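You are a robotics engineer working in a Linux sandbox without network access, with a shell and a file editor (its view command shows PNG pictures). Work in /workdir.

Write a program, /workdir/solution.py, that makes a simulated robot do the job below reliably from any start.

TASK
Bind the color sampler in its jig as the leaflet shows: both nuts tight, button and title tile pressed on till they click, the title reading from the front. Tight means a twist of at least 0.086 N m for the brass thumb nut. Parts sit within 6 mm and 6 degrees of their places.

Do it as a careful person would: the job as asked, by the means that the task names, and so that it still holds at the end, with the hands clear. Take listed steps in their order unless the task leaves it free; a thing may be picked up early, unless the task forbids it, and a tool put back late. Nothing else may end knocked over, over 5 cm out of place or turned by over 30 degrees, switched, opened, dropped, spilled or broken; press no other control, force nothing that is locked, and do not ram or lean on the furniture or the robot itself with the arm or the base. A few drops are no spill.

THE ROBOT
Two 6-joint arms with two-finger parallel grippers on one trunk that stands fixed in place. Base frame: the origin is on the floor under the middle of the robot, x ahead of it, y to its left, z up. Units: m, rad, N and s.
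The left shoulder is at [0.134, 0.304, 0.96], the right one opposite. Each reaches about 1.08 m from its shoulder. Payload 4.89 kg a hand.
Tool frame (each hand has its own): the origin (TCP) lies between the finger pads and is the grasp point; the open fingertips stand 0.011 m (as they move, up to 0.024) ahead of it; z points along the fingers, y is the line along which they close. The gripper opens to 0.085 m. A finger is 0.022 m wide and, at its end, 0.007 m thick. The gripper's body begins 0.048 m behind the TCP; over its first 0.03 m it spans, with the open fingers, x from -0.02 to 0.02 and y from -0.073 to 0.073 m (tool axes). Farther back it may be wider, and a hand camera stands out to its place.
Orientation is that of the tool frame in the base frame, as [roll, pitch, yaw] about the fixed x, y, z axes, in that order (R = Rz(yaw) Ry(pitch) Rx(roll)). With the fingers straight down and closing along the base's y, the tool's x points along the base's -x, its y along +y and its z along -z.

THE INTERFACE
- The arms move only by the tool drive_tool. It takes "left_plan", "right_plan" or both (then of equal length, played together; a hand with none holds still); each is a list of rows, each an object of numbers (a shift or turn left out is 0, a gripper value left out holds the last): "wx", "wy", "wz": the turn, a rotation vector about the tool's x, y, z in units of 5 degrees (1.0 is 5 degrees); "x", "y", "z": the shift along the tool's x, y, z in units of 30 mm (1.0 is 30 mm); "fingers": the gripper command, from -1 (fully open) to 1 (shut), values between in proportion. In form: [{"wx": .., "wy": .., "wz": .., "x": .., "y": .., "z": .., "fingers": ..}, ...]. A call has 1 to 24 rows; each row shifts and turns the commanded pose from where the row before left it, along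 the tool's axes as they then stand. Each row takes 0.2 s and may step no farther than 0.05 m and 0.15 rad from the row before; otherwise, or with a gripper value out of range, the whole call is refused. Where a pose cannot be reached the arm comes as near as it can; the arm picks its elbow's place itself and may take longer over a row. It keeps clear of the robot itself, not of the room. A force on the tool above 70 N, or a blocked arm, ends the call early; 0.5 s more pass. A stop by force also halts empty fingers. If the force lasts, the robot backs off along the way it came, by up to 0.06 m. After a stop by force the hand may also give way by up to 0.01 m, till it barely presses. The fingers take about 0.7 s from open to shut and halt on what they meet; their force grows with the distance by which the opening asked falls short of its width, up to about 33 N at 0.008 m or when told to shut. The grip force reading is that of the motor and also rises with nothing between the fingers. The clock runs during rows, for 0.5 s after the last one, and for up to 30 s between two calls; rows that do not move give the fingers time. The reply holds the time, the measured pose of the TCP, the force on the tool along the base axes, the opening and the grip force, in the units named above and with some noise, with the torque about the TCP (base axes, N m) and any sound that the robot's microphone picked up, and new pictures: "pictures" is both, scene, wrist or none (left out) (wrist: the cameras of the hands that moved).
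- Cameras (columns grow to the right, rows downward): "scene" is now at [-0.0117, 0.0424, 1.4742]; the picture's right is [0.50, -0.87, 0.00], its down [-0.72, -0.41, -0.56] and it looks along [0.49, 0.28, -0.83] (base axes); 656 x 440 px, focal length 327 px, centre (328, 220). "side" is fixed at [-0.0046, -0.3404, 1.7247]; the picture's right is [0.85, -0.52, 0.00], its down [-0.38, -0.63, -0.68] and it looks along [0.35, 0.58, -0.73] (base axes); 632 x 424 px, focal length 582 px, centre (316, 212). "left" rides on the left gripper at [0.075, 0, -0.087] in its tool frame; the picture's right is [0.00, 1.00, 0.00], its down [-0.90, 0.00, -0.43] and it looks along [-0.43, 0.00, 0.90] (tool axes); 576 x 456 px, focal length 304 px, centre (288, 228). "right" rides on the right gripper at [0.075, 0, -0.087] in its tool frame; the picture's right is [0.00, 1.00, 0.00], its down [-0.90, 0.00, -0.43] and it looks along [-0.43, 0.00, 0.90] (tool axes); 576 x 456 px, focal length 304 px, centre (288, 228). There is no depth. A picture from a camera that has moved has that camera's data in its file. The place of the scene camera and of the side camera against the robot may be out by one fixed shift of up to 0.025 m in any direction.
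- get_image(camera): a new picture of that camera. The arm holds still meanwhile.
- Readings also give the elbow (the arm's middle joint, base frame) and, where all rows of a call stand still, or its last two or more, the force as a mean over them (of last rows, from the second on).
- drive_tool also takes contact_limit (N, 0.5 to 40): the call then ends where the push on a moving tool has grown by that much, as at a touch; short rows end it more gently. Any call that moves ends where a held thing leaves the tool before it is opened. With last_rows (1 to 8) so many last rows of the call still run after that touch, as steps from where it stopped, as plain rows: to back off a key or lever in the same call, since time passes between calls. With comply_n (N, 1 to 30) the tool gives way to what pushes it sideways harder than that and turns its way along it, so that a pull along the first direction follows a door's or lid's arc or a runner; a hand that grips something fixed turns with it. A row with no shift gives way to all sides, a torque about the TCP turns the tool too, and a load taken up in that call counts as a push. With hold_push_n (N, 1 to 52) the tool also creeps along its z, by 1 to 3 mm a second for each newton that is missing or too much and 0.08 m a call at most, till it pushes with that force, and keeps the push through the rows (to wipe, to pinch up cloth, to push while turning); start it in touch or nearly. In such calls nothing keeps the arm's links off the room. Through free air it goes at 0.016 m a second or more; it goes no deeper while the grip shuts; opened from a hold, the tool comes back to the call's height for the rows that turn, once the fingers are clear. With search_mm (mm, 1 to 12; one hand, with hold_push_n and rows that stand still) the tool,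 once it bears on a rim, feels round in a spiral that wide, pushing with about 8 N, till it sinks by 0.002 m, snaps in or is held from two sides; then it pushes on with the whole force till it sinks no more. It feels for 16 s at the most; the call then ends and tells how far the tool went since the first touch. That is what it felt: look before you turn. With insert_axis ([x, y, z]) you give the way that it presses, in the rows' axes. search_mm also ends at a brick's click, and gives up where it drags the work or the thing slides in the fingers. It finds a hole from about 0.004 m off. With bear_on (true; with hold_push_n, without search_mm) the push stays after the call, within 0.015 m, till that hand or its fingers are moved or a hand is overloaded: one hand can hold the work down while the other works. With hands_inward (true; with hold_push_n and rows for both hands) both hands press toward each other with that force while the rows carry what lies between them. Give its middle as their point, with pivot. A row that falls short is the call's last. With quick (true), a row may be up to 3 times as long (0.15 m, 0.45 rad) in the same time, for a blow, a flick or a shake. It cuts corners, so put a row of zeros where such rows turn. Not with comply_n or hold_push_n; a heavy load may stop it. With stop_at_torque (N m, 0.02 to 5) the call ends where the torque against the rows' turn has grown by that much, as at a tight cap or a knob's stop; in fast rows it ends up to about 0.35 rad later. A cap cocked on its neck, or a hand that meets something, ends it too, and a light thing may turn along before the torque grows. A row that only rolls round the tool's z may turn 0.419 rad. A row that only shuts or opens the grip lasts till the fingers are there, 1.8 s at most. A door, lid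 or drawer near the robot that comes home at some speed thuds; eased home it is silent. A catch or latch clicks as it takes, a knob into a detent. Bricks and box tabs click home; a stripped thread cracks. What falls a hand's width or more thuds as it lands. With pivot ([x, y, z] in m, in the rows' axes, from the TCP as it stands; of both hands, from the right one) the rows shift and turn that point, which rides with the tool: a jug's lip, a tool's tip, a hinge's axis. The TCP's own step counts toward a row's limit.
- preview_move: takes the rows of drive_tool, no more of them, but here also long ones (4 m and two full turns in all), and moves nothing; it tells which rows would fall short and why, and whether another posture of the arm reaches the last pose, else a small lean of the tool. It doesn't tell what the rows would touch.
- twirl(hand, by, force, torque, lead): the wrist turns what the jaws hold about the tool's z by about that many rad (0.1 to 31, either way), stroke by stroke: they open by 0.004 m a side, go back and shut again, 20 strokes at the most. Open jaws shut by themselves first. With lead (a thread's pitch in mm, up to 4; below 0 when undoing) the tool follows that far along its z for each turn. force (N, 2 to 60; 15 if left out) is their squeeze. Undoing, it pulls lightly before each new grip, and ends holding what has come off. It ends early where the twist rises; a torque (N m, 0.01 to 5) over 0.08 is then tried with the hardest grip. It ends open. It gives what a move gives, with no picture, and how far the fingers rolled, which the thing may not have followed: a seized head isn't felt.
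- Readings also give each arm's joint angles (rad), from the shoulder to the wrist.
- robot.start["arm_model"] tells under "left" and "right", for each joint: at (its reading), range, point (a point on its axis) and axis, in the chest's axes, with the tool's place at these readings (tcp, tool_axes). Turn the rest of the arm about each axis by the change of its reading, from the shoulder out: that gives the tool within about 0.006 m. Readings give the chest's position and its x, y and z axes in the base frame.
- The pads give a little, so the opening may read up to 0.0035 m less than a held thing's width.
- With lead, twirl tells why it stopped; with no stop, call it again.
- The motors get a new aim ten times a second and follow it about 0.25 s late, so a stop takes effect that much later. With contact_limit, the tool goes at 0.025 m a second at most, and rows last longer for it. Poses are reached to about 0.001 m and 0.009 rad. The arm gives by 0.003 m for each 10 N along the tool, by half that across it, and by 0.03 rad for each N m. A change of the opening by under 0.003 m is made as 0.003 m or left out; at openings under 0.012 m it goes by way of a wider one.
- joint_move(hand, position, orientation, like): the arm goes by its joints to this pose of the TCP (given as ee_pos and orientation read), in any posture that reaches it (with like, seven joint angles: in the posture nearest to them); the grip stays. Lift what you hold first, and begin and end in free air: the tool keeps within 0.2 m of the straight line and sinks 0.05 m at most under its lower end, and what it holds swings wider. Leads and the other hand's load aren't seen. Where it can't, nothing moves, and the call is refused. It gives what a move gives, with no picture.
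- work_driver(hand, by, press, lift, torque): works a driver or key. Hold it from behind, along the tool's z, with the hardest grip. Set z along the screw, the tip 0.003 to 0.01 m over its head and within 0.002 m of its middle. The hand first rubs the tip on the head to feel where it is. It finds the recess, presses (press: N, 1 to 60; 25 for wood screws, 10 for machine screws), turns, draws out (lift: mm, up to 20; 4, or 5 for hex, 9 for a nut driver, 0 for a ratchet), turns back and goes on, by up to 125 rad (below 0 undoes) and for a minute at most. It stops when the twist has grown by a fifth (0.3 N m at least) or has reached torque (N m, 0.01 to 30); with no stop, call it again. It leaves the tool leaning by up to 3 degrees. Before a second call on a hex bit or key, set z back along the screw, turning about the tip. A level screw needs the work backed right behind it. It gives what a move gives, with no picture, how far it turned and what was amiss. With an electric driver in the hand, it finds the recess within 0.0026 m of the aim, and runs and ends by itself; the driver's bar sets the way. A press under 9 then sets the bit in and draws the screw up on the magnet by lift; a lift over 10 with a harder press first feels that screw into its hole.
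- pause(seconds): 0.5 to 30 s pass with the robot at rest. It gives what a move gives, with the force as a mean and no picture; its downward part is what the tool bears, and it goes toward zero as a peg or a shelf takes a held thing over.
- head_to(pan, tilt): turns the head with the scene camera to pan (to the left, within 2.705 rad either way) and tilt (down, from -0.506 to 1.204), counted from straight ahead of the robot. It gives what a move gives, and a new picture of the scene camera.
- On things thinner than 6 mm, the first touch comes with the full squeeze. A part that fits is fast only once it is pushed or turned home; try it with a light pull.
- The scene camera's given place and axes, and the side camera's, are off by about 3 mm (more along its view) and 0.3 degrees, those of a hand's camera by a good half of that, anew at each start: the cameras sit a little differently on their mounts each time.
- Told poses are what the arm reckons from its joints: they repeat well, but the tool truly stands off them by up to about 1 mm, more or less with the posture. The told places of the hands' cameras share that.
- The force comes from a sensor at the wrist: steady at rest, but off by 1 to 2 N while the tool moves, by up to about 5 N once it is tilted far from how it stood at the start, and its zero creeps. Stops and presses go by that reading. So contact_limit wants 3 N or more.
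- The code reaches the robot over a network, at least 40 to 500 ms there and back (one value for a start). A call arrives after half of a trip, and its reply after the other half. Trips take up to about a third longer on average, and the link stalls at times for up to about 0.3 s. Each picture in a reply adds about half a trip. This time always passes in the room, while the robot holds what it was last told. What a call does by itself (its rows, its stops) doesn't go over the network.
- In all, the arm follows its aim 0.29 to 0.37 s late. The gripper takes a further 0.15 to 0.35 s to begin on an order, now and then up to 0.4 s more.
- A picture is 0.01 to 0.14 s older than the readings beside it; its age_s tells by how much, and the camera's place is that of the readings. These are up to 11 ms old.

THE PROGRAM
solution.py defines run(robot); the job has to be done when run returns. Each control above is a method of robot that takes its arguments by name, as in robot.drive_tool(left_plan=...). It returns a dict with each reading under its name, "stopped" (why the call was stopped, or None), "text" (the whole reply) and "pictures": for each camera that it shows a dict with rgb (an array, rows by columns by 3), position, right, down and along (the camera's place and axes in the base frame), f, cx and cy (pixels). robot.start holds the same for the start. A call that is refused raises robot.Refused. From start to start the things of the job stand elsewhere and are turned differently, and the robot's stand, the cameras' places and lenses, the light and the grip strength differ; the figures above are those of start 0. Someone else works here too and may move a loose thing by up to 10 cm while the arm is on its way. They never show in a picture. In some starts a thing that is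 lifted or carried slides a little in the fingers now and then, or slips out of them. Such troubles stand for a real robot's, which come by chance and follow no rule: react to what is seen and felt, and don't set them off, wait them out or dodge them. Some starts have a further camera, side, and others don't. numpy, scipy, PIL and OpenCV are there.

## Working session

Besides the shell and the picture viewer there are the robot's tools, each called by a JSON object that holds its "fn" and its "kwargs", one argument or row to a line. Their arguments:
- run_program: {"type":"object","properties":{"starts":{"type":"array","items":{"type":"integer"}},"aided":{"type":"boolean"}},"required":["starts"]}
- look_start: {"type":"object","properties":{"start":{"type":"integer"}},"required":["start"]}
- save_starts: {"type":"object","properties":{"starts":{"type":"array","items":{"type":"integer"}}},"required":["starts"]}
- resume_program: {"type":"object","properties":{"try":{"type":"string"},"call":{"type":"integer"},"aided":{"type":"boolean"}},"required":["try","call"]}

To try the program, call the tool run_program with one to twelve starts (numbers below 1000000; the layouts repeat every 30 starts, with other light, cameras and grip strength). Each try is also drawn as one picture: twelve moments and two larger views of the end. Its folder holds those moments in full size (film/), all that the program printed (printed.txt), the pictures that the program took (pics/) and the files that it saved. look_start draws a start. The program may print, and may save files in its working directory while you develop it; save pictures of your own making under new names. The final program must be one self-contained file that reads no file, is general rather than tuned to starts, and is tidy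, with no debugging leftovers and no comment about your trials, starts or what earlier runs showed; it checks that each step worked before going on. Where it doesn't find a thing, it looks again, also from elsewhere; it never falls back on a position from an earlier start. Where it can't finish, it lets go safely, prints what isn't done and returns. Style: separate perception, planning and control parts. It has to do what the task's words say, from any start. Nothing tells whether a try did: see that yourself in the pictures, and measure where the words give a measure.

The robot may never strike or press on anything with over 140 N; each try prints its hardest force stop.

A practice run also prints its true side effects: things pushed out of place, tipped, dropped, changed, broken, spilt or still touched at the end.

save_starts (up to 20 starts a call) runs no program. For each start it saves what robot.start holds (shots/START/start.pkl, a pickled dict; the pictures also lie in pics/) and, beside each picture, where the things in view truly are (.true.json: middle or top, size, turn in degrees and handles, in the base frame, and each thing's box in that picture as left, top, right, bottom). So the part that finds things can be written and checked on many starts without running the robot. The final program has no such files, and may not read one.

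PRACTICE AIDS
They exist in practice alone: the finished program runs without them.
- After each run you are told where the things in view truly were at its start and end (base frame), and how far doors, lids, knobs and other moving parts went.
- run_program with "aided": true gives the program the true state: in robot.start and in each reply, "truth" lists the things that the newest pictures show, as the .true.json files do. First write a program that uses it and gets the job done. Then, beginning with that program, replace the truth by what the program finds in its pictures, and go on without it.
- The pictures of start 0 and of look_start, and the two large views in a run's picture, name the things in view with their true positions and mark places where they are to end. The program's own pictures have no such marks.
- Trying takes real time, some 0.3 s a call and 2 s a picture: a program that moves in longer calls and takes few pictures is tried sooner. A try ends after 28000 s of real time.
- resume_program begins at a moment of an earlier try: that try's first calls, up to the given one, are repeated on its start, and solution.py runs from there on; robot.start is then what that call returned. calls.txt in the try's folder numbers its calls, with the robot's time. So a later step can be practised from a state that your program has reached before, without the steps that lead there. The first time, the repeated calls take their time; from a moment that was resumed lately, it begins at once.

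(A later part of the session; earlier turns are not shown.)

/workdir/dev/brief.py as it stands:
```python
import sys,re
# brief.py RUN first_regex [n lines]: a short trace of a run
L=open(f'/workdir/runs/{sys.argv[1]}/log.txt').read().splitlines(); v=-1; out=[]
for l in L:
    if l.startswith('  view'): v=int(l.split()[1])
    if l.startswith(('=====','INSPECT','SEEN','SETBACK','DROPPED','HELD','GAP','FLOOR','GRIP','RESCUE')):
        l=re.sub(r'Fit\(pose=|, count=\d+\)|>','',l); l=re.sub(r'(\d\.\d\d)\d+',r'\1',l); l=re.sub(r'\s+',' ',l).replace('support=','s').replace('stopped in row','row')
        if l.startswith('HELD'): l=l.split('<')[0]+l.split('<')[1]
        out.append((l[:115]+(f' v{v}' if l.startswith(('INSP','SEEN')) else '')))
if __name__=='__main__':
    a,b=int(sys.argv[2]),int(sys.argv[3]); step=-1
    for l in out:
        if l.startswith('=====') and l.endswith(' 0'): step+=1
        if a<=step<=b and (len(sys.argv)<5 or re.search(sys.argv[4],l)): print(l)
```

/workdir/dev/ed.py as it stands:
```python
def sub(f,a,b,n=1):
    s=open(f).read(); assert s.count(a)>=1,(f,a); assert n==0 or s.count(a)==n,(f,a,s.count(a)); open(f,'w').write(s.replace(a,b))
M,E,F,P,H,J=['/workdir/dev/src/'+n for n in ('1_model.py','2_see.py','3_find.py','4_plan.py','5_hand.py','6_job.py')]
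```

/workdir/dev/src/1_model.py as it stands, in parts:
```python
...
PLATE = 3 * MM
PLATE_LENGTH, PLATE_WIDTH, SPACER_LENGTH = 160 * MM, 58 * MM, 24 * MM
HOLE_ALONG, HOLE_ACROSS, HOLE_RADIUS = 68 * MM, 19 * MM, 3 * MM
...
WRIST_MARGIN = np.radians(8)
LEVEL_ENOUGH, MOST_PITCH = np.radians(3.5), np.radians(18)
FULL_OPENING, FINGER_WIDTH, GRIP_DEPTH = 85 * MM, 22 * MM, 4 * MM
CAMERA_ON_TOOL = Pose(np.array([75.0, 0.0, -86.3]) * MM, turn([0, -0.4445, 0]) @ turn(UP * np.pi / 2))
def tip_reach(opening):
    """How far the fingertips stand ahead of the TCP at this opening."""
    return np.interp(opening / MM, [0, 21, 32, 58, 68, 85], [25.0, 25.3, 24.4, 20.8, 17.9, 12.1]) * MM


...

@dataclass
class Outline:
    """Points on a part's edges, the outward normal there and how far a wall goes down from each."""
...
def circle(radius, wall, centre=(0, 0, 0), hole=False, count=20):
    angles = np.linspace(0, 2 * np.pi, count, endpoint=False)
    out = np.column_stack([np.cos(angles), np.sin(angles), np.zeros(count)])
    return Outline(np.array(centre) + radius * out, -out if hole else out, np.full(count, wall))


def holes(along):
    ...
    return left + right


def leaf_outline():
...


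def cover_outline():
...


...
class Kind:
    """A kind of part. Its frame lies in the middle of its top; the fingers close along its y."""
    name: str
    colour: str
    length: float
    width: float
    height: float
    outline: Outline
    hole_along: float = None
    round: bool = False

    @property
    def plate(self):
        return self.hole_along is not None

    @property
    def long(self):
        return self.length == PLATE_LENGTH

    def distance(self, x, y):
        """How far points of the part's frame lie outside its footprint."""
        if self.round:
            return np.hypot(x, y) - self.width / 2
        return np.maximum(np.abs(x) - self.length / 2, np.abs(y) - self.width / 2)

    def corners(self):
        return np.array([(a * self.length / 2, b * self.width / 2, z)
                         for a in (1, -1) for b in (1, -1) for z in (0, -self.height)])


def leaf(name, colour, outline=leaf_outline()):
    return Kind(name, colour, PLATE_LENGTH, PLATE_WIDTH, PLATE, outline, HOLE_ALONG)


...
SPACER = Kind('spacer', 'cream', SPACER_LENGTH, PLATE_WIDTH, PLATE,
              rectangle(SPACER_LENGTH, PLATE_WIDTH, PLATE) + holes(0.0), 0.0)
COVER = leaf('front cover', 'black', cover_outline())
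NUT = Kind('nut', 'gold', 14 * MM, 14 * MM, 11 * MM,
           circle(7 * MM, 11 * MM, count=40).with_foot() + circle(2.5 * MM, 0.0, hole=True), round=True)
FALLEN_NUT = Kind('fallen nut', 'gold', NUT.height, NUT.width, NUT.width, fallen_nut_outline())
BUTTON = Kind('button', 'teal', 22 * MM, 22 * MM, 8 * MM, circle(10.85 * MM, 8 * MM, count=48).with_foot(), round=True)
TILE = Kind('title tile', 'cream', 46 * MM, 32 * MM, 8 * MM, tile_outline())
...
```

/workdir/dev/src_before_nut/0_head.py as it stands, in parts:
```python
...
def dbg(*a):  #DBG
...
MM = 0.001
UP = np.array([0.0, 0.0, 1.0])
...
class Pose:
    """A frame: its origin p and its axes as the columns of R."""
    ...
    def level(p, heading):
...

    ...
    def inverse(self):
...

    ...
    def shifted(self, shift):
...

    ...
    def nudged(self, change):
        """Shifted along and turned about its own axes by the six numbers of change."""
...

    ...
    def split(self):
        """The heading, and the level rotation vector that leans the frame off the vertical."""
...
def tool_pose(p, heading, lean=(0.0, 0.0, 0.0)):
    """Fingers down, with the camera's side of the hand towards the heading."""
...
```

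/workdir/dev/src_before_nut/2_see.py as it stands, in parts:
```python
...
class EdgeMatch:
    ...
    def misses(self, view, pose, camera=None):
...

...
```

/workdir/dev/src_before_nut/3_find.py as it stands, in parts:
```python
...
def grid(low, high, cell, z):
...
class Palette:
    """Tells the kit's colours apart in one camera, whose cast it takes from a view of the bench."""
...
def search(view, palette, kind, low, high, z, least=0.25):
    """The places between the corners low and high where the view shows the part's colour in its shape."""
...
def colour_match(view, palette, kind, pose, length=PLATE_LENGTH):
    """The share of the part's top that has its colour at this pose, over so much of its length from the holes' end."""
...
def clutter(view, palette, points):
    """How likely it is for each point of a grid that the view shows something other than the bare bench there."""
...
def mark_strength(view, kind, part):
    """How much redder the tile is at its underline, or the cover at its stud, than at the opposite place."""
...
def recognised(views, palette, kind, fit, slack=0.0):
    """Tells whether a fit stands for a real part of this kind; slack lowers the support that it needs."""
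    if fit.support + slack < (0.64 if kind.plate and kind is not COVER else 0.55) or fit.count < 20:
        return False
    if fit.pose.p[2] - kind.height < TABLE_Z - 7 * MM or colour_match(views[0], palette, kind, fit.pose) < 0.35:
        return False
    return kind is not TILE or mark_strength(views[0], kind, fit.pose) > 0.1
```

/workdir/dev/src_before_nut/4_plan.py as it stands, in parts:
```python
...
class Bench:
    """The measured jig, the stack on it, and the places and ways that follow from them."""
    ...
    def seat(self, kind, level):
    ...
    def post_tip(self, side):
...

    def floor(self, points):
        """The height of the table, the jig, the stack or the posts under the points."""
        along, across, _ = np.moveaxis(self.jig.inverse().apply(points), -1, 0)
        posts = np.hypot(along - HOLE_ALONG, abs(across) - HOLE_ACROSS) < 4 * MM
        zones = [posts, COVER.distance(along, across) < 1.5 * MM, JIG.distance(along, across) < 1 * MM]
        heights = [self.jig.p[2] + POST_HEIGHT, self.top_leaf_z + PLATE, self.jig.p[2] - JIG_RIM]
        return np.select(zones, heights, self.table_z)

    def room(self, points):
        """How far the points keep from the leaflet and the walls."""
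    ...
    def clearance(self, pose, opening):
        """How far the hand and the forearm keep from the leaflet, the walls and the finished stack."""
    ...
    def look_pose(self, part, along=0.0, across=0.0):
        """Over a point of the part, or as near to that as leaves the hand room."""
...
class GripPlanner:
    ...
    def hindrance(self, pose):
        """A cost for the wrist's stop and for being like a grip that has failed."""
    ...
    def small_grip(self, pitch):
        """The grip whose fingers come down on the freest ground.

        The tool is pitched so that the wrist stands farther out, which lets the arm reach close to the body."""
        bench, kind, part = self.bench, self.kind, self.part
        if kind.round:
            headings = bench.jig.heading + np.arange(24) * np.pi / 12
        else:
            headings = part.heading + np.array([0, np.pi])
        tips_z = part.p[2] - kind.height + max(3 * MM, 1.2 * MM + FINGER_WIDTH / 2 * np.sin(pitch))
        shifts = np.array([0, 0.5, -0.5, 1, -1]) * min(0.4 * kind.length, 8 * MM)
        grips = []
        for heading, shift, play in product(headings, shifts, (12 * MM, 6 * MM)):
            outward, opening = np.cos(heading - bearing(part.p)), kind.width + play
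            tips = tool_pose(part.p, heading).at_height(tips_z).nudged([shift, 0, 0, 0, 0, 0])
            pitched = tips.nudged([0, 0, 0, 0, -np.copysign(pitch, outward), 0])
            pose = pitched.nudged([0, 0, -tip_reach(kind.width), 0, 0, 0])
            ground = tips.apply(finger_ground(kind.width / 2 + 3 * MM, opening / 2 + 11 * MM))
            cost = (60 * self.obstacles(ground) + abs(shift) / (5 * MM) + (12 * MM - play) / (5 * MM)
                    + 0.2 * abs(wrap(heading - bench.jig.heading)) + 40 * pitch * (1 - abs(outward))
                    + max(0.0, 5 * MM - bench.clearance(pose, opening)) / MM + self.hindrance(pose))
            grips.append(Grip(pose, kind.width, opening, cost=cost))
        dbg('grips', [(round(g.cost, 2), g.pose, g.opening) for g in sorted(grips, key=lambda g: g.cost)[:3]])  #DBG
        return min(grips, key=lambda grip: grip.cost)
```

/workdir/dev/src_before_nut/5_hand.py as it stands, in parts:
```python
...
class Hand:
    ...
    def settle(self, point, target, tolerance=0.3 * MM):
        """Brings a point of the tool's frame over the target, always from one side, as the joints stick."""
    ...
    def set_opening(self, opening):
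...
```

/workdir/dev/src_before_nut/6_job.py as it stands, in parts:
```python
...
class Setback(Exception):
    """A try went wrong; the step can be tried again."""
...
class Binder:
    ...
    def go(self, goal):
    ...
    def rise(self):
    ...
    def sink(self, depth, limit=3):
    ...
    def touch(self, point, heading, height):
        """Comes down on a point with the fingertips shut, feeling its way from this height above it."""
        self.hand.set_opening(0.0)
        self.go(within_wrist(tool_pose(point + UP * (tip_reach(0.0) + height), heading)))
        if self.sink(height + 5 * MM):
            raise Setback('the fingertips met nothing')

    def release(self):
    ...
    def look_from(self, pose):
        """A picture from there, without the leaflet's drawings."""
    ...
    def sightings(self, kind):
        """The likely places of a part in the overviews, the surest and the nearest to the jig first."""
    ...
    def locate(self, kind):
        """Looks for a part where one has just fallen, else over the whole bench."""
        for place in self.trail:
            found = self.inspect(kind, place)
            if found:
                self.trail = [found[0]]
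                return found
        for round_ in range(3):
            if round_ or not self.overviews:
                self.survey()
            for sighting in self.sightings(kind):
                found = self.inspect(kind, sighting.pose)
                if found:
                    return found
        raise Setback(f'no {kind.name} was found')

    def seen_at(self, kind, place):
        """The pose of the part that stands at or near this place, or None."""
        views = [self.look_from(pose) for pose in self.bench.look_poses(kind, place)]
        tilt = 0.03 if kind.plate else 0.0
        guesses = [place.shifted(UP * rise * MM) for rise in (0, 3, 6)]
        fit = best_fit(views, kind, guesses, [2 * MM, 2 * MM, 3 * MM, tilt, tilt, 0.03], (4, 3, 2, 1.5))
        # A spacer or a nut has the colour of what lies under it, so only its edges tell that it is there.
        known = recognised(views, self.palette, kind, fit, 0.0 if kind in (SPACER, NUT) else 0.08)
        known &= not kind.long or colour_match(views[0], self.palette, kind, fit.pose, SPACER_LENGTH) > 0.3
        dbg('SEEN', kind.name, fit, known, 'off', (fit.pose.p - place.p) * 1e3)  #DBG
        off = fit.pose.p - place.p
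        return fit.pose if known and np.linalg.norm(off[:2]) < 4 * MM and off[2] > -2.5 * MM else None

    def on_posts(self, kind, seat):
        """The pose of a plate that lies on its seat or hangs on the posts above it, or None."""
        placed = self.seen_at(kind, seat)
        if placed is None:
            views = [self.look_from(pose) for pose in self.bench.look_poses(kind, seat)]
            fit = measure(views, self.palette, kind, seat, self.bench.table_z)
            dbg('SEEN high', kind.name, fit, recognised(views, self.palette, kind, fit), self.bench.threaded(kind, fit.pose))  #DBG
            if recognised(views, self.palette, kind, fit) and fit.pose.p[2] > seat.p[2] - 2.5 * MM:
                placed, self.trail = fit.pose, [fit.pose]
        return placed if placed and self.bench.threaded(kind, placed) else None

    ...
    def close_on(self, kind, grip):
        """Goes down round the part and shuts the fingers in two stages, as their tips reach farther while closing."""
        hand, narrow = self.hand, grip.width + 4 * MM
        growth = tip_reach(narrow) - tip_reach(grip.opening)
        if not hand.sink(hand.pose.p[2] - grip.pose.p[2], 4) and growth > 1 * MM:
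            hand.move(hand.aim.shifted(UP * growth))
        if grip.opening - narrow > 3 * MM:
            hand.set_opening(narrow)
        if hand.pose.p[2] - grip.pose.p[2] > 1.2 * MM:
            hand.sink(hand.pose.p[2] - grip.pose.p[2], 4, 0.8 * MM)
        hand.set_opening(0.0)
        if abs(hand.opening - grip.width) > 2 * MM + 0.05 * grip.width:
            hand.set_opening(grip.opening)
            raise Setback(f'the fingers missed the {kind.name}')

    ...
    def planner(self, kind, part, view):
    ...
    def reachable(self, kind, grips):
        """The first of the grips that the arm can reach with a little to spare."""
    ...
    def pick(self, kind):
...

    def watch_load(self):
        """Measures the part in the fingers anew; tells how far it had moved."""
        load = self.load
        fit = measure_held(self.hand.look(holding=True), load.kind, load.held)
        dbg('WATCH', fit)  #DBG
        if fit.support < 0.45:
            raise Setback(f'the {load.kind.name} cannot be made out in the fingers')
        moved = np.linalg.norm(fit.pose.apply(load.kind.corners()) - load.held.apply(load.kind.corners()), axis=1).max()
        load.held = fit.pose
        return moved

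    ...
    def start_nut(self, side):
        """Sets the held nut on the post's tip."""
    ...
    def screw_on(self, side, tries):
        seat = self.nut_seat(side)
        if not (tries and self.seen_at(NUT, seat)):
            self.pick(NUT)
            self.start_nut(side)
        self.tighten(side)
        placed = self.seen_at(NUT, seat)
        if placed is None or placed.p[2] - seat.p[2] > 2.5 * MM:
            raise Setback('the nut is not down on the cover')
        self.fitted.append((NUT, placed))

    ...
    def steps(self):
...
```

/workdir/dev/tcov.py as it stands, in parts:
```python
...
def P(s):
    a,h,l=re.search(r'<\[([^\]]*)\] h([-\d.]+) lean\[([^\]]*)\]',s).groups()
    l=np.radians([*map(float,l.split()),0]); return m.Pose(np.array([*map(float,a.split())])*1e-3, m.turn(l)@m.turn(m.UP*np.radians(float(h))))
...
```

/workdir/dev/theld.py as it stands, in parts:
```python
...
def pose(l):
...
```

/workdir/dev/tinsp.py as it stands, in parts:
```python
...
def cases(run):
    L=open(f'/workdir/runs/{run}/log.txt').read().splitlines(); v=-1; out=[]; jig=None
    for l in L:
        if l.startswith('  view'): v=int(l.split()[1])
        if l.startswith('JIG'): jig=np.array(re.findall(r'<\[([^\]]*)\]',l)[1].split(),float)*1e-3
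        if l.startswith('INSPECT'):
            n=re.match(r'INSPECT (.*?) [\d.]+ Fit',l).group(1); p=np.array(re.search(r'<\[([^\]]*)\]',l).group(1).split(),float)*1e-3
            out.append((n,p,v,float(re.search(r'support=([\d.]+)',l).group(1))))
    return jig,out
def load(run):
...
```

```bash
cd /workdir/dev && cp src_before_nut/1_model.py src/1_model.py && python3 - <<'EOF'
from ed import *
sub(M,'''    outline: Outline
    hole_along: float = None
    round: bool = False
''','''    outline: Outline = None
    least_support: float = 0.55
    hole_along: float = None
    round: bool = False
''')
sub(M,'''def leaf(name, colour, outline=leaf_outline()):
    return Kind(name, colour, PLATE_LENGTH, PLATE_WIDTH, PLATE, outline, HOLE_ALONG)
''','''def leaf(name, colour):
    return Kind(name, colour, PLATE_LENGTH, PLATE_WIDTH, PLATE, leaf_outline(), 0.64, HOLE_ALONG)
''')
sub(M,'''holes(0.0), 0.0)
COVER = leaf('front cover', 'black', cover_outline())''','''holes(0.0), 0.64, hole_along=0.0)
COVER = Kind('front cover', 'black', PLATE_LENGTH, PLATE_WIDTH, PLATE, cover_outline(), hole_along=HOLE_ALONG)''')
sub(M,'''circle(2.5 * MM, 0.0, hole=True), round=True)
''','''circle(2.5 * MM, 0.0, hole=True), 0.62, round=True)
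FALLEN_NUT = Kind('fallen nut', 'gold', NUT.height, NUT.width, NUT.width)
''')
sub(M,'''LEVEL_ENOUGH, MOST_PITCH = np.radians(3.5), np.radians(18)''','''LEVEL_ENOUGH, MOST_PITCH, RIGHTING_PITCH = np.radians([3.5, 18, 57])''')
sub(F,'''    if fit.support + slack < (0.64 if kind.plate and kind is not COVER else 0.55) or fit.count < 20:''','''    if fit.support + slack < kind.least_support or fit.count < 20:''')
sub(F,'''    return kind is not TILE or mark_strength(views[0], kind, fit.pose) > 0.1
''','''    return kind is not TILE or mark_strength(views[0], kind, fit.pose) > 0.1


def uppermost(view, palette, kind, pose):
    """Tells whether a leaf shows its colour at its holes, where a spacer lies if the outline is another leaf's."""
    return not kind.long or colour_match(view, palette, kind, pose, SPACER_LENGTH) > 0.3
''')
sub(J,'''        known &= not kind.long or colour_match(views[0], self.palette, kind, fit.pose, SPACER_LENGTH) > 0.3
''','''        known &= uppermost(views[0], self.palette, kind, fit.pose)
''')
sub(J,'''            if recognised(views, self.palette, kind, fit) and fit.pose.p[2] > seat.p[2] - 2.5 * MM:
''','''            known = recognised(views, self.palette, kind, fit) and uppermost(views[0], self.palette, kind, fit.pose)
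            if known and fit.pose.p[2] > seat.p[2] - 2.5 * MM:
''')
# gentle closing
sub(J,'''        """Goes down round the part and shuts the fingers in two stages, as their tips reach farther while closing."""''','''        """Goes down round the part and shuts the fingers in stages, as their tips reach farther while closing."""''')
sub(J,'''        hand.set_opening(0.0)
        if abs(hand.opening - grip.width) > 2 * MM + 0.05 * grip.width:
            hand.set_opening(grip.opening)
            raise Setback(f'the fingers missed the {kind.name}')
''','''        for squeeze in (0.5 * MM, 8 * MM):
            hand.set_opening(grip.width - squeeze)
        if abs(hand.opening - grip.width) > 2 * MM + 0.05 * grip.width:
            hand.set_opening(grip.opening)
            raise Setback(f'the fingers missed the {kind.name}')
        hand.set_opening(0.0)
''')
# fallen nut
sub(J,'''@dataclass
class Load:''','''class Missing(Setback):
    """A part is nowhere to be seen."""


@dataclass
class Load:''')
sub(J,'''        raise Setback(f'no {kind.name} was found')
''','''        raise Missing(f'no {kind.name} was found')

    def locate_fallen_nut(self):
        """Gives the pose of a nut that lies on its side and the view of it from above."""
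        for sighting in self.sightings(NUT):
            place = sighting.pose.p
            view = self.look_from(self.bench.look_pose(sighting.pose, along=-CAMERA_ON_TOOL.p[0]))
            axis_z = self.bench.floor(place) + NUT.width / 2
            found = search(view, self.palette, FALLEN_NUT, place - 20 * MM, place + 20 * MM, axis_z, 0.7)
            dbg('FALLEN', [(s.pose, round(s.score, 2)) for s in found])  #DBG
            if found and not self.bench.on_a_post(found[0].pose):
                return found[0].pose.shifted(UP * NUT.width / 2), view
        raise Missing('no nut was found')
''')
sub(J,'''    def watch_load(self):''','''    def stand_nut_up(self):
        """Takes a fallen nut by its flanks and lets it go on free ground, tilted so far that it tips onto its face."""
        hand, bench = self.hand, self.bench
        part, view = self.locate_fallen_nut()
        place = bench.free_place(lambda ground: sum(clutter(seen, self.palette, ground) for seen in self.overviews))
        grip = self.reachable(FALLEN_NUT, [self.planner(FALLEN_NUT, part, view).small_grip(0.0)])
        self.misses.append(grip.pose)
        hand.set_opening(grip.opening)
        self.go(grip.pose.shifted(UP * 20 * MM))
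        hand.settle(np.zeros(3), grip.pose.p, 1 * MM)
        self.close_on(FALLEN_NUT, grip)
        self.load = Load(FALLEN_NUT, grip.width, hand.pose.inverse() @ part, hand.pose)
        self.rise()
        self.go(righting_pose(place.shifted(UP * 20 * MM)))
        self.sink(25 * MM)
        self.release()
        self.rise()
        self.trail, self.misses = [place], []

    def pick_nut(self):
        try:
            self.pick(NUT)
        except Missing:
            self.stand_nut_up()
            self.pick(NUT)

    def watch_load(self):''')
sub(J,'''            self.pick(NUT)
            self.start_nut(side)''','''            self.pick_nut()
            self.start_nut(side)''')
sub(P,'''@dataclass
class Grip:''','''def righting_pose(place):
    """The fingertips at this place, with the hand pitched steeply and its camera on top."""
    return tool_pose(place.p, place.heading).nudged([0, 0, 0, 0, RIGHTING_PITCH, 0]).nudged(
        [0, 0, -tip_reach(NUT.width), 0, 0, 0])


@dataclass
class Grip:''')
sub(P,'''    def floor(self, points):''','''    def on_a_post(self, part):
        return any(np.linalg.norm((part.p - self.post_tip(side))[:2]) < NUT.width for side in (1, -1))

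    def free_place(self, clutter_at):
        """The emptiest place for a nut off the jig's right end, where the arm has the most room."""
        places = grid((-50 * MM, -170 * MM), (60 * MM, -135 * MM), 10 * MM, 0.0).reshape(-1, 3)
        places += [*self.jig.p[:2], self.table_z]
        around = grid((-25 * MM, -30 * MM), (26 * MM, 21 * MM), 2 * MM, 4 * MM)
        place = min(places, key=lambda p: clutter_at(p + around).mean())
        return Pose.level(place + UP * NUT.height, np.pi / 2)

    def floor(self, points):''')
sub(P,'''            headings = part.heading + np.array([0, np.pi])
''','''            skews = (0, 15, -15, 30, -30) if kind is FALLEN_NUT else (0,)
            headings = part.heading + np.radians([end + skew for end in (0, 180) for skew in skews])
''')
sub(P,'''min(0.4 * kind.length, 8 * MM)''','''min(0.4 * max(kind.length, kind.width), 8 * MM)''')
sub(P,'''                    + max(0.0, 5 * MM - bench.clearance(pose, opening)) / MM + self.hindrance(pose))''','''                    + 4 * abs(np.sin(heading - part.heading)) * (not kind.round)
                    + max(0.0, 5 * MM - bench.clearance(pose, opening)) / MM + self.hindrance(pose))''')
EOF
grep -n 'DROPPED nut' -A3 ../runs/028_start12[01]/log.txt ../runs/028_start110/log.txt ../runs/026_start137/log.txt | grep -E 'SETBACK' | cut -c1-160; cat src/only1.py; sed -n 1,3p ../runs/028_start120/calls.txt
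```

```text
../runs/028_start120/log.txt-1922-SETBACK screw on the first nut the nut slipped out of the fingers t 1998.4
../runs/028_start120/log.txt-2078-SETBACK screw on the second nut the nut slipped out of the fingers t 2301.0
../runs/028_start121/log.txt-1524-SETBACK screw on the first nut the nut slipped out of the fingers t 1409.2
../runs/028_start110/log.txt-2064-SETBACK screw on the first nut the nut slipped out of the fingers t 1811.7
../runs/028_start110/log.txt-2267-SETBACK screw on the second nut the nut slipped out of the fingers t 2153.1
../runs/026_start137/log.txt-1794-SETBACK screw on the first nut the nut slipped out of the fingers t 1843.0
def ONLY(b, steps):  #DBG
    def special(tries):  #DBG
        y = b.bench.jig.p[1]; b.survey()  #DBG
        cand = [(max(abs(s.pose.p[0] - 0.45) - (0.0 if k.colour == 'red' else -0.01), 0), k) for k in (STACK[2], STACK[4], STACK[8]) for s in b.sightings(k)[:1]]  #DBG
        b.stack(max(cand, key=lambda c: c[0])[1], 0, 0)  #DBG
    def small(k):  #DBG
        def f(tries):  #DBG
            b.pick(k); b.watch_load(); b.put_back(); b.rise()  #DBG
        return f  #DBG
    return [steps[0], ('special', special), steps[2]]  #DBG
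1 2.6 s drive_tool
2 2.9 s get_image
3 6.0 s drive_tool
```

```bash
cd /workdir/dev && cat build.py && cat > mkresume.py <<'EOF'
# usage: mkresume.py run:view:firststep ...  -> src/resume.py (practice only) and the call numbers
import sys,re; sys.path.insert(0,'/workdir/dev')
from tinsp import *
T={}
for a in sys.argv[1:]:
    run,v,first=a.split(':'); v=int(v)
    k,V,pal=load(run); L=open(f'/workdir/runs/{run}/log.txt').read().splitlines()
    def pose(l,n=0):
        g=re.findall(r'<\[([^\]]*)\] h([-\d.]+)',l)[n]; return [float(x)*1e-3 for x in g[0].split()],float(np.radians(float(g[1])))
    jl=[l for l in L if l.startswith('JIG')][-1]; jig=pose(jl,1); jig=(jig[0],abs(jig[1]) if abs(jig[1])<2 else jig[1])
    upto=[i for i,l in enumerate(L) if l==f'  view {v}'][0]
    cov=[l for l in L[:upto] if l.startswith('SEEN front cover') and 'True' in l]
    nuts=[pose(l) for l in L[:upto] if l.startswith('SEEN nut') and 'True' in l]
    calls=[l.split() for l in open(f'/workdir/runs/{run}/calls.txt') if 'get_image' in l]
    print(run,'call',calls[v][0],'t',calls[v][1])
    T[float(calls[v][1])]=dict(jig=jig,mount=list(map(float,k[-1][4])),cast=list(map(float,pal.cast)),cover=pose(cov[-1]) if cov else None,nuts=nuts,first=int(first))
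open('/workdir/dev/src/resume.py','w').write('\n\nSTATES = '+repr(T)+'''
def ONLY(b, steps):
    st = STATES[min(STATES, key=lambda t: abs(t - b.hand.t))]
    b.bench = Bench(Pose.level(*st['jig'])); b.hand.mount = np.array(st['mount'])
    b.hand.fingers = float(1 - 2 * min(b.hand.opening, FULL_OPENING) / FULL_OPENING)
    b.palette = Palette.__new__(Palette); b.palette.cast = np.array(st['cast'])
    if st['cover']: b.cover = Pose.level(*st['cover']); b.bench.top_leaf_z = b.cover.p[2]
    b.fitted = [(NUT, Pose.level(*n)) for n in st['nuts']]
    return steps[st['first']:st['first'] + 1]
''')
EOF
python3 mkresume.py 028_start120:292:13 028_start121:229:13 028_start110:317:13 026_start137:280:13 && cd .. && python3 dev/build.py resume.py; grep -n '=====' runs/026_start137/log.txt | grep nut | head -4;  python3 dev/brief.py 026_start137 12 13 'SEEN nut' | cut -c1-150 | head -4
```

```text
import sys,glob,os
os.chdir('/workdir/dev/src')
args=sys.argv[1:]; final='final' in args; args=[a for a in args if a!='final']
parts=sorted(glob.glob('[0-9]_*.py'))
s=''.join(open(f).read() for f in parts+args)
if final: s=''.join(l for l in s.splitlines(True) if '#DBG' not in l)
open('/workdir/solution.py','w').write(s); compile(s,'solution.py','exec'); print(len(s.splitlines()),'lines')
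028_start120 call 1105 t 2373.2
028_start121 call 843 t 1682.8
028_start110 call 1140 t 2188.1
026_start137 call 973 t 2200.9
1684 lines
1745:===== screw on the first nut 0
1797:===== screw on the first nut 1
1947:===== screw on the second nut 0
2010:===== screw on the second nut 1
SEEN nut <[470.87 335.38 802.33] h89.90 lean[0. 0.], s0.47 False off [0.26 1.07 4.58] v246
SEEN nut <[471.04 334.2 797.17] h89.90 lean[0. 0.], s0.75 True off [ 0.43 -0.10 -0.57] v268
SEEN nut <[508.89 333.92 804.36] h89.90 lean[0. 0.], s0.39 False off [ 0.27 -0.33 6.61] v287
SEEN nut <[508.4 333.9 798.42] h89.90 lean[0. 0.], s0.36 False off [-0.20 -0.34 0.67] v308
```

{"fn": "resume_program", "kwargs": {
  "try": "028_start121",
  "call": 843,
  "aided": true
}}

```text
start 121: the program ran to its end; ended at 2573 s after 436 calls; force stops 1, the hardest at 70 N; side effects: none; picture: runs/029_start121/film.png
truly, at the start (base frame, m): blue painted leaf middle [0.458, 0.6, 0.757], turned -93.0 degrees; cream spacer strip middle [0.361, 0.438, 0.755], turned -86.0 degrees; green painted leaf middle [0.351, 0.039, 0.757], turned -94.0 degrees; cream spacer strip middle [0.361, 0.36, 0.755], turned -91.0 degrees; yellow painted leaf middle [0.356, 0.593, 0.757], turned -94.0 degrees; cream spacer strip middle [0.359, 0.316, 0.755], turned -88.0 degrees; orange painted leaf middle [0.451, 0.033, 0.757], turned -96.0 degrees; cream spacer strip middle [0.358, 0.26, 0.755], turned -94.0 degrees; red painted leaf middle [0.545, 0.6, 0.757], turned -90.0 degrees; cream spacer strip middle [0.357, 0.194, 0.755], turned -89.0 degrees; black front cover middle [0.545, 0.03, 0.758], turned -90.0 degrees; brass thumb nut middle [0.505, 0.433, 0.745], turned -86.0 degrees;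 brass thumb nut middle [0.422, 0.415, 0.745], turned -63.0 degrees; title tile middle [0.43, 0.156, 0.744], turned -84.0 degrees; teal button middle [0.424, 0.229, 0.745], turned -123.0 degrees; green sample album middle [0.539, -0.329, 1.122], turned -90.0 degrees
truly, at the end (base frame, m): blue painted leaf middle [0.492, 0.315, 0.756], turned -89.0 degrees; cream spacer strip middle [0.49, 0.383, 0.775], turned -89.0 degrees; green painted leaf middle [0.492, 0.315, 0.762], turned -89.0 degrees; cream spacer strip middle [0.491, 0.383, 0.757], turned -89.0 degrees; yellow painted leaf middle [0.49, 0.315, 0.768], turned -90.0 degrees; cream spacer strip middle [0.491, 0.383, 0.763], turned -90.0 degrees; orange painted leaf middle [0.49, 0.315, 0.774], turned -90.0 degrees; cream spacer strip middle [0.49, 0.383, 0.769], turned -90.0 degrees; red painted leaf middle [0.49, 0.315, 0.78], turned -89.0 degrees; cream spacer strip middle [0.49, 0.383, 0.781], turned -90.0 degrees; black front cover middle [0.489, 0.314, 0.787], turned -90.0 degrees; brass thumb nut middle [0.471, 0.383, 0.792], turned -101.0 degrees; brass thumb nut middle [0.382, 0.405, 0.747], turned -90.0 degrees; title tile middle [0.43, 0.156, 0.744], turned -84.0 degrees; teal button middle [0.424, 0.229, 0.745], turned -123.0 degrees; green sample album middle [0.539, -0.329, 1.122], turned -90.0 degrees
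Trying to screw on the second nut: the arm fell short (stopped in row 21 (left hand): the arm was blocked (hand on something outside); the commanded pose is now the measured one).
Trying to screw on the second nut: the arm fell short (stopped in row 21 (left hand): the arm was blocked (hand on something outside); the commanded pose is now the measured one).
Trying to screw on the second nut: the fingers missed the fallen nut.
Trying to screw on the second nut: the arm fell short (stopped in row 19 (left hand): the arm was blocked (hand on something outside); the commanded pose is now the measured one).
Trying to screw on the second nut: the fingers missed the fallen nut.
Trying to screw on the second nut: the fingers missed the fallen nut.
Trying to screw on the second nut: the fingers missed the fallen nut.
Trying to screw on the second nut: the fingers missed the fallen nut.
Not done: screw on the second nut
```

```bash
cd /workdir && L=runs/029_start121/log.txt; grep -n -E 'FALLEN|grips|SETBACK' $L | cut -c1-260 | head -12; n=$(grep -n 'FALLEN' $L | head -1 | cut -d: -f1); sed -n "$n,+16p" $L | cut -c1-200
```

```text
61:FALLEN [(<[383.94 405.89 746.61] h156.00 lean[0. 0.]>, 0.85)]
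62:grips [(np.float64(4.23), <[389.47 405.01 767.81] h171.00 lean[ 0. -0.]>, 0.026000000000000002), (np.float64(4.29), <[389.47 405.01 767.81] h-9.00 lean[ 0. -0.]>, 0.026000000000000002), (np.float64(4.79), <[389.51 406.48 767.81] h6.00 lean[ 0. -0.]>, 0.0260
85:SETBACK screw on the second nut the arm fell short (stopped in row 21 (left hand): the arm was blocked (hand on something outside); the commanded pose is now the measured one) t 1779.0
167:FALLEN [(<[383.94 406.89 746.61] h162.00 lean[0. 0.]>, 0.85)]
168:grips [(np.float64(8.46), <[389.53 406.6  767.81] h177.00 lean[ 0. -0.]>, 0.026000000000000002), (np.float64(8.48), <[389.53 406.6  767.81] h-3.00 lean[ 0. -0.]>, 0.026000000000000002), (np.float64(9.66), <[389.53 406.6  767.81] h177.00 lean[ 0. -0.]>, 0.0
191:SETBACK screw on the second nut the arm fell short (stopped in row 21 (left hand): the arm was blocked (hand on something outside); the commanded pose is now the measured one) t 1899.4
272:FALLEN [(<[384.94 406.89 746.61] h0.00 lean[0. 0.]>, 0.84)]
273:grips [(np.float64(11.04), <[389.79 409.69 767.81] h30.00 lean[ 0. -0.]>, 0.026000000000000002), (np.float64(11.25), <[389.79 409.69 767.81] h-150.00 lean[ 0. -0.]>, 0.026000000000000002), (np.float64(11.3), <[390.35 408.34 767.81] h-165.00 lean[ 0. -0.]>,
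294:SETBACK screw on the second nut the fingers missed the fallen nut t 2014.8
368:FALLEN [(<[384.94 405.89 746.61] h0.00 lean[0. 0.]>, 0.85)]
369:grips [(np.float64(13.43), <[390.54 405.89 767.81] h0.00 lean[ 0. -0.]>, 0.026000000000000002), (np.float64(13.43), <[390.54 405.89 767.81] h180.00 lean[ 0. -0.]>, 0.026000000000000002), (np.float64(14.63), <[390.54 405.89 767.81] h0.00 lean[ 0. -0.]>, 0.0
396:SETBACK screw on the second nut the arm fell short (stopped in row 19 (left hand): the arm was blocked (hand on something outside); the commanded pose is now the measured one) t 2131.8
FALLEN [(<[383.94 405.89 746.61] h156.00 lean[0. 0.]>, 0.85)]
grips [(np.float64(4.23), <[389.47 405.01 767.81] h171.00 lean[ 0. -0.]>, 0.026000000000000002), (np.float64(4.29), <[389.47 405.01 767.81] h-9.00 lean[ 0. -0.]>, 0.026000000000000002), (np.float64(4.
  preview <[386.47 405.01 764.81] h171.00 lean[ 0. -0.]> every row is in reach
  drive n5 <[380.45 331.03 836.98] h90.00 lean[ 0. -0.]> 
    t1752.2 <[380.45 331.13 836.98] h90.18 lean[-0.17 -0.26]> F [0.1, -0.4, -0.6] [0.01, 0.02, 0.01] w 0.0256 0.2  stops so far: 1, the hardest at 70 N
  drive n14 <[389.47 405.01 836.61] h171.00 lean[ 0. -0.]> 
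    t1755.7 <[390.55 405.33 836.88] h170.91 lean[-0.27 -0.36]> F [-0.4, -0.7, -0.6] [0.05, -0.09, 0.0] w 0.0256 0.0  stops so far: 1, the hardest at 70 N
  drive n16 <[389.47 405.01 787.81] h171.00 lean[ 0. -0.]> {'contact_limit': 8}
    t1759.6 <[388.85 404.33 787.88] h170.91 lean[-0.27 -0.36]> F [-0.7, -0.2, -0.3] [-0.02, -0.11, 0.01] w 0.0256 0.1  stops so far: 1, the hardest at 70 N
   miss [ 0.6228  0.6792 -0.    ]
  drive n14 <[388.85 404.33 767.81] h171.00 lean[ 0. -0.]> {'contact_limit': 4}
    t1763.1 <[388.85 404.93 767.98] h170.91 lean[-0.27 -0.36]> F [-0.6, -0.6, -0.5] [0.05, -0.1, 0.0] w 0.0256 0.0  stops so far: 1, the hardest at 70 N
  drive n5 <[388.85 404.93 767.98] h171.00 lean[ 0. -0.]> 
    t1765.2 <[388.85 404.83 767.98] h170.91 lean[-0.27 -0.36]> F [-0.9, -0.7, -0.4] [0.04, -0.14, 0.0] w 0.0176 0.0  stops so far: 1, the hardest at 70 N
  drive n5 <[388.85 404.83 767.98] h171.00 lean[ 0. -0.]> 
    t1767.2 <[388.85 404.83 767.98] h170.91 lean[-0.27 -0.36]> F [-0.6, -0.7, -0.6] [0.05, -0.11, 0.0] w 0.0136 0.0  stops so far: 1, the hardest at 70 N
  drive n5 <[388.85 404.83 767.98] h171.00 lean[ 0. -0.]> 
```

```bash
cd /workdir && L=runs/029_start121/log.txt; sed -n "78,92p" $L | cut -c1-200; sed -n "283,294p" $L | cut -c1-160; grep -n 'view' $L | sed -n '1,40p' | awk '{printf "%s ", $0}' | cut -c1-400
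```

```text
    t1769.3 <[388.85 404.83 767.98] h170.91 lean[-0.27 -0.36]> F [-0.4, -0.3, -0.6] [0.0, -0.07, 0.01] w 0.0132 22.1  stops so far: 1, the hardest at 70 N
  drive n5 <[388.85 404.83 767.98] h171.00 lean[ 0. -0.]> 
    t1771.0 <[388.85 404.83 767.98] h170.91 lean[-0.27 -0.36]> F [-0.7, -0.6, -0.5] [0.04, -0.12, 0.0] w 0.0132 22.0  stops so far: 1, the hardest at 70 N
  drive n9 <[388.85 404.83 836.61] h171.00 lean[ 0. -0.]> 
    t1773.5 <[388.75 404.83 836.48] h170.91 lean[-0.27 -0.36]> F [-0.3, -0.2, -0.8] [-0.02, -0.06, -0.01] w 0.0132 21.5  stops so far: 1, the hardest at 70 N
  drive n22 <[478.94 123.76 836.61] h90.00 lean[57. -0.]> 
    t1779.0 <[476.85 143.13 839.18] h91.60 lean[56.02 -0.16]> F [0.2, -1.0, 0.6] [-0.14, 0.04, 0.0] w 0.0132 22.1 stopped in row 21 (left hand): the arm was blocked (hand on something outside); the co
SETBACK screw on the second nut the arm fell short (stopped in row 21 (left hand): the arm was blocked (hand on something outside); the commanded pose is now the measured one) t 1779.0
  drive n20 <[388.85 404.83 836.61] h170.91 lean[-0.27 -0.36]> 
    t1783.7 <[388.65 404.33 836.88] h171.03 lean[-0.02 -0.29]> F [1.0, -0.4, -0.4] [0.01, 0.13, 0.0] w 0.0132 22.2  stops so far: 2, the hardest at 70 N
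  drive n17 <[388.85 404.83 782.98] h170.91 lean[-0.27 -0.36]> {'contact_limit': 8}
    t1787.8 <[389.25 406.53 783.38] h171.03 lean[ 0.05 -0.3 ]> F [-1.2, -0.6, -0.4] [0.04, -0.18, 0.02] w 0.0132 22.2  stops so far: 2, the hardest at 70 N
  drive n10 <[389.25 406.53 768.38] h170.91 lean[-0.27 -0.36]> {'contact_limit': 4}
    t1790.5 <[389.35 406.03 768.28] h171.03 lean[-0.02 -0.29]> F [-0.2, -0.8, -0.7] [0.07, -0.04, 0.01] w 0.0132 22.1  stops so far: 2, the hardest at 70 N
  drive n5 <[389.35 406.03 768.28] h170.91 lean[-0.27 -0.36]> 
    t2005.3 <[389.65 410.03 777.48] h30.02 lean[0.09 0.25]> F [0.1, -0.3, 0.8] [0.01, -0.02, -0.01] w 0.0264 0.1 stopped in row 9 (left hand): touch hardest pre
  drive n5 <[389.65 410.03 777.48] h30.00 lean[ 0. -0.]> 
    t2007.4 <[389.55 410.03 777.88] h30.02 lean[0.09 0.25]> F [-0.9, -0.1, 1.6] [-0.01, -0.05, 0.0] w 0.0184 0.5  hardest press of base, trunk or arm so far: 76
  drive n13 <[389.55 410.03 767.81] h30.00 lean[ 0. -0.]> {'contact_limit': 4}
    t2008.7 <[389.55 410.03 777.88] h30.02 lean[0.09 0.25]> F [-0.3, -0.3, 0.4] [-0.01, -0.06, -0.01] w 0.0184 0.0 stopped in row 3 (left hand): touch hardest p
  drive n5 <[389.55 410.03 777.88] h30.00 lean[ 0. -0.]> 
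    t2010.6 <[389.45 410.03 777.88] h30.02 lean[0.09 0.25]> F [0.0, -0.4, 0.1] [0.0, 0.0, 0.0] w 0.0132 0.1  hardest press of base, trunk or arm so far: 76 N st
  drive n5 <[389.45 410.03 777.88] h30.00 lean[ 0. -0.]> 
    t2012.7 <[389.35 410.13 778.68] h30.02 lean[0.13 0.41]> F [-0.9, 0.5, 2.1] [0.05, 0.0, -0.02] w 0.0068 0.6  hardest press of base, trunk or arm so far: 76 N
  drive n5 <[389.35 410.13 778.68] h30.00 lean[ 0. -0.]> 
    t2014.8 <[389.05 410.03 777.68] h29.97 lean[ 0.26 -0.05]> F [0.0, -0.4, -0.6] [0.0, 0.02, 0.0] w 0.026 0.2  hardest press of base, trunk or arm so far: 76 N
SETBACK screw on the second nut the fingers missed the fallen nut t 2014.8
5:  view 0 8:  view 1 11:  view 2 15:  view 3 18:  view 4 22:  view 5 25:  view 6 28:  view 7 31:  view 8 35:  view 9 38:  view 10 42:  view 11 45:  view 12 48:  view 13 52:  view 14 55:  view 15 60:  view 16 63:  preview <[386.47 405.01 764.81] h171.00 lean[ 0. -0.]> every row is in reach 101:  view 17 104:  view 18 108:  view 19 111:  view 20 114:  view 21 117:  view 22 121:  view 23 124:  view 
```

View /workdir/runs/029_start121/film.png

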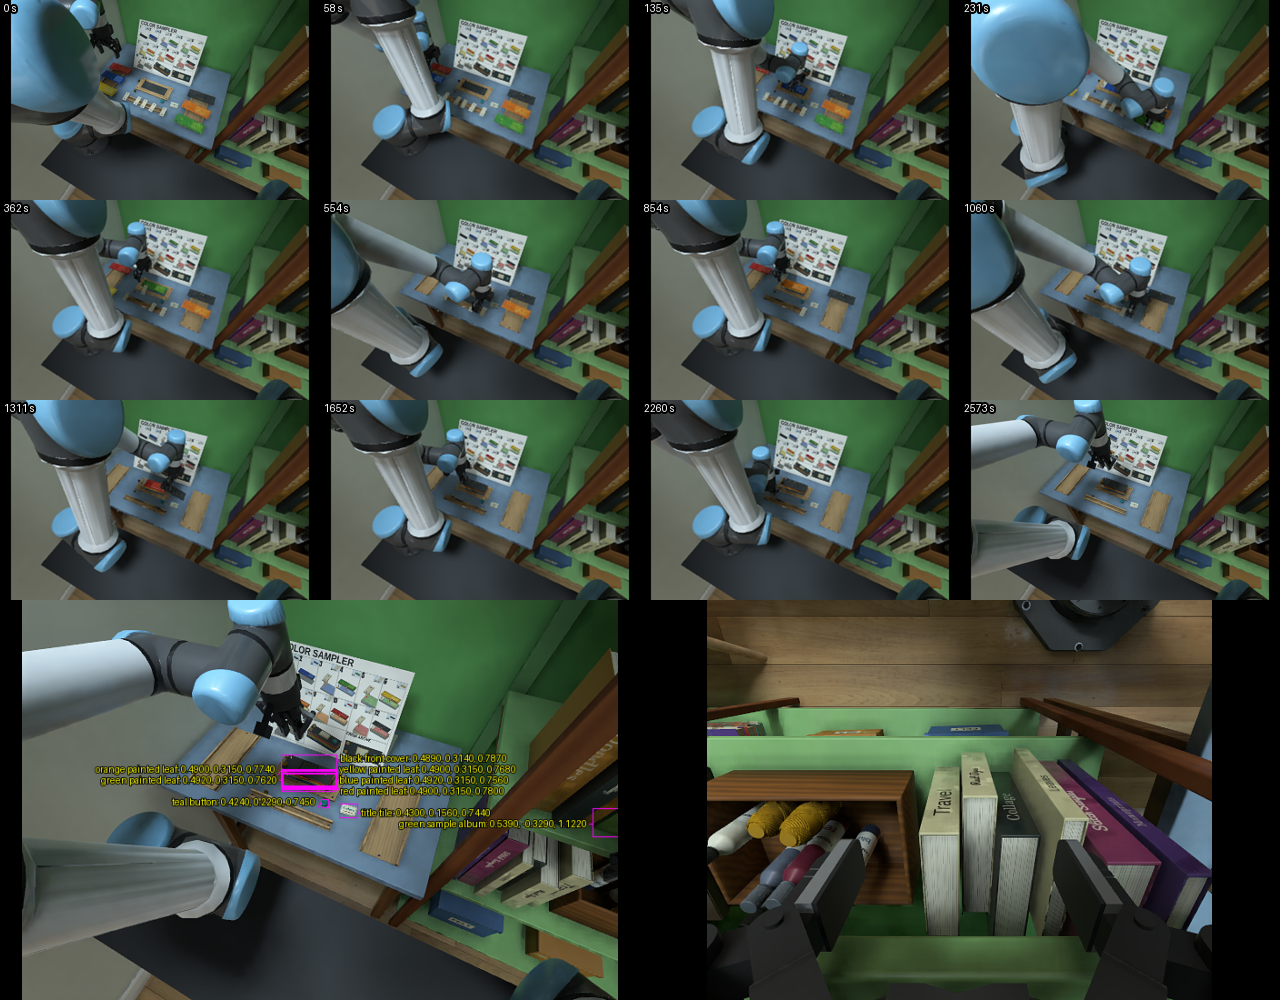

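```bash
cd /workdir/dev && python3 - <<'EOF'
from ed import *
sub(M,'''LEVEL_ENOUGH, MOST_PITCH, RIGHTING_PITCH = np.radians([3.5, 18, 57])''','''LEVEL_ENOUGH, MOST_PITCH = np.radians([3.5, 18])
# Pitched this far and towards this heading, the wrist keeps clear of the bench and of the shelf beside it.
RIGHTING_PITCH, RIGHTING_HEADING = np.radians([55, 55])''')
sub(P,'''        places = grid((-50 * MM, -170 * MM), (60 * MM, -135 * MM), 10 * MM, 0.0).reshape(-1, 3)''','''        places = grid((-50 * MM, -150 * MM), (65 * MM, -130 * MM), 10 * MM, 0.0).reshape(-1, 3)''')
sub(P,'''        around = grid((-25 * MM, -30 * MM), (26 * MM, 21 * MM), 2 * MM, 4 * MM)
        place = min(places, key=lambda p: clutter_at(p + around).mean())
        return Pose.level(place + UP * NUT.height, np.pi / 2)''','''        around = grid((-30 * MM, -30 * MM), (26 * MM, 21 * MM), 2 * MM, 4 * MM)
        place = min(places, key=lambda p: clutter_at(p + around).mean())
        return Pose.level(place + UP * NUT.height, RIGHTING_HEADING)''')
EOF
cd .. && python3 dev/build.py resume.py
```

```text
1686 lines
```

{"fn": "resume_program", "kwargs": {
  "try": "028_start121",
  "call": 843
}}

```text
start 121: the program ran to its end; ended at 2055 s after 111 calls; force stops 0; side effects: none; picture: runs/030_start121/film.png
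truly, at the start (base frame, m): blue painted leaf middle [0.458, 0.6, 0.757], turned -93.0 degrees; cream spacer strip middle [0.361, 0.438, 0.755], turned -86.0 degrees; green painted leaf middle [0.351, 0.039, 0.757], turned -94.0 degrees; cream spacer strip middle [0.361, 0.36, 0.755], turned -91.0 degrees; yellow painted leaf middle [0.356, 0.593, 0.757], turned -94.0 degrees; cream spacer strip middle [0.359, 0.316, 0.755], turned -88.0 degrees; orange painted leaf middle [0.451, 0.033, 0.757], turned -96.0 degrees; cream spacer strip middle [0.358, 0.26, 0.755], turned -94.0 degrees; red painted leaf middle [0.545, 0.6, 0.757], turned -90.0 degrees; cream spacer strip middle [0.357, 0.194, 0.755], turned -89.0 degrees; black front cover middle [0.545, 0.03, 0.758], turned -90.0 degrees; brass thumb nut middle [0.505, 0.433, 0.745], turned -86.0 degrees; brass thumb nut middle [0.422, 0.415, 0.745], turned -63.0 degrees; title tile middle [0.43, 0.156, 0.744], turned -84.0 degrees; teal button middle [0.424, 0.229, 0.745], turned -123.0 degrees; green sample album middle [0.539, -0.329, 1.122], turned -90.0 degrees
truly, at the end (base frame, m): blue painted leaf middle [0.492, 0.315, 0.756], turned -89.0 degrees; cream spacer strip middle [0.49, 0.383, 0.775], turned -89.0 degrees; green painted leaf middle [0.492, 0.315, 0.762], turned -89.0 degrees; cream spacer strip middle [0.49, 0.383, 0.757], turned -89.0 degrees; yellow painted leaf middle [0.49, 0.315, 0.768], turned -90.0 degrees; cream spacer strip middle [0.491, 0.383, 0.763], turned -90.0 degrees; orange painted leaf middle [0.49, 0.315, 0.774], turned -90.0 degrees; cream spacer strip middle [0.49, 0.383, 0.769], turned -90.0 degrees; red painted leaf middle [0.49, 0.315, 0.78], turned -89.0 degrees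; cream spacer strip middle [0.49, 0.383, 0.781], turned -90.0 degrees; black front cover middle [0.489, 0.314, 0.787], turned -90.0 degrees; brass thumb nut middle [0.471, 0.383, 0.792], turned -101.0 degrees; brass thumb nut middle [0.509, 0.383, 0.792], turned -172.0 degrees; title tile middle [0.43, 0.156, 0.744], turned -84.0 degrees; teal button middle [0.424, 0.229, 0.745], turned -123.0 degrees; green sample album middle [0.539, -0.329, 1.122], turned -90.0 degrees
The sampler is bound.
```

```bash
cd /workdir && L=runs/030_start121/log.txt; n=$(grep -n 'lean\[4[0-9]' $L | head -1 | cut -d: -f1); sed -n "$n,+11p" $L | cut -c1-150; grep -E 'INSPECT|SETBACK' $L | tail -3 | cut -c1-150
```

```text
INSPECT nut 0.69 Fit(pose=<[382.65 409.41 757.77] h90.00 lean[0. 0.]>, support=0.4542124542124542, count=141) False
INSPECT nut 0.7 Fit(pose=<[379.46 408.07 757.31] h90.00 lean[0. 0.]>, support=0.40676466585000676, count=141) False
INSPECT nut 0.88 Fit(pose=<[548.85 173.63 750.61] h90.00 lean[0. 0.]>, support=0.9639308561317544, count=141) Truesed: -e expression #1, char 1: unknown command: ','
```

{"fn": "resume_program", "kwargs": {
  "try": "028_start120",
  "call": 1105,
  "aided": true
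}}

```text
start 120: the program ran to its end; ended at 2794 s after 118 calls; force stops 1, the hardest at 70 N; side effects: none; picture: runs/031_start120/film.png
truly, at the start (base frame, m): blue painted leaf middle [0.458, 0.635, 0.757], turned -84.0 degrees; cream spacer strip middle [0.36, 0.475, 0.755], turned -90.0 degrees; green painted leaf middle [0.367, 0.099, 0.757], turned -98.0 degrees; cream spacer strip middle [0.365, 0.428, 0.755], turned -96.0 degrees; yellow painted leaf middle [0.342, 0.669, 0.757], turned -95.0 degrees; cream spacer strip middle [0.359, 0.38, 0.755], turned -101.0 degrees; orange painted leaf middle [0.46, 0.072, 0.757], turned -89.0 degrees; cream spacer strip middle [0.355, 0.328, 0.755], turned -90.0 degrees; red painted leaf middle [0.546, 0.636, 0.757], turned -87.0 degrees; cream spacer strip middle [0.36, 0.244, 0.755], turned -95.0 degrees; black front cover middle [0.545, 0.08, 0.758], turned -90.0 degrees; brass thumb nut middle [0.551, 0.414, 0.745], turned -12.0 degrees; brass thumb nut middle [0.468, 0.484, 0.745], turned -88.0 degrees; title tile middle [0.444, 0.224, 0.744], turned -106.0 degrees; teal button middle [0.563, 0.269, 0.745], turned -103.0 degrees; black sample album middle [0.535, -0.323, 1.088], turned -90.0 degrees
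truly, at the end (base frame, m): blue painted leaf middle [0.49, 0.364, 0.756], turned -90.0 degrees; cream spacer strip middle [0.49, 0.432, 0.781], turned -89.0 degrees; green painted leaf middle [0.49, 0.365, 0.762], turned -90.0 degrees; cream spacer strip middle [0.49, 0.433, 0.763], turned -91.0 degrees; yellow painted leaf middle [0.49, 0.365, 0.768], turned -90.0 degrees; cream spacer strip middle [0.49, 0.433, 0.757], turned -90.0 degrees; orange painted leaf middle [0.491, 0.364, 0.774], turned -90.0 degrees; cream spacer strip middle [0.49, 0.432, 0.769], turned -90.0 degrees; red painted leaf middle [0.49, 0.364, 0.78], turned -89.0 degrees; cream spacer strip middle [0.49, 0.432, 0.775], turned -90.0 degrees; black front cover middle [0.49, 0.365, 0.787], turned -90.0 degrees; brass thumb nut middle [0.509, 0.433, 0.792], turned 80.0 degrees; brass thumb nut middle [0.471, 0.433, 0.792], turned -121.0 degrees; title tile middle [0.444, 0.224, 0.744], turned -106.0 degrees; teal button middle [0.563, 0.269, 0.745], turned -103.0 degrees; black sample album middle [0.535, -0.323, 1.088], turned -90.0 degrees
The sampler is bound.
```

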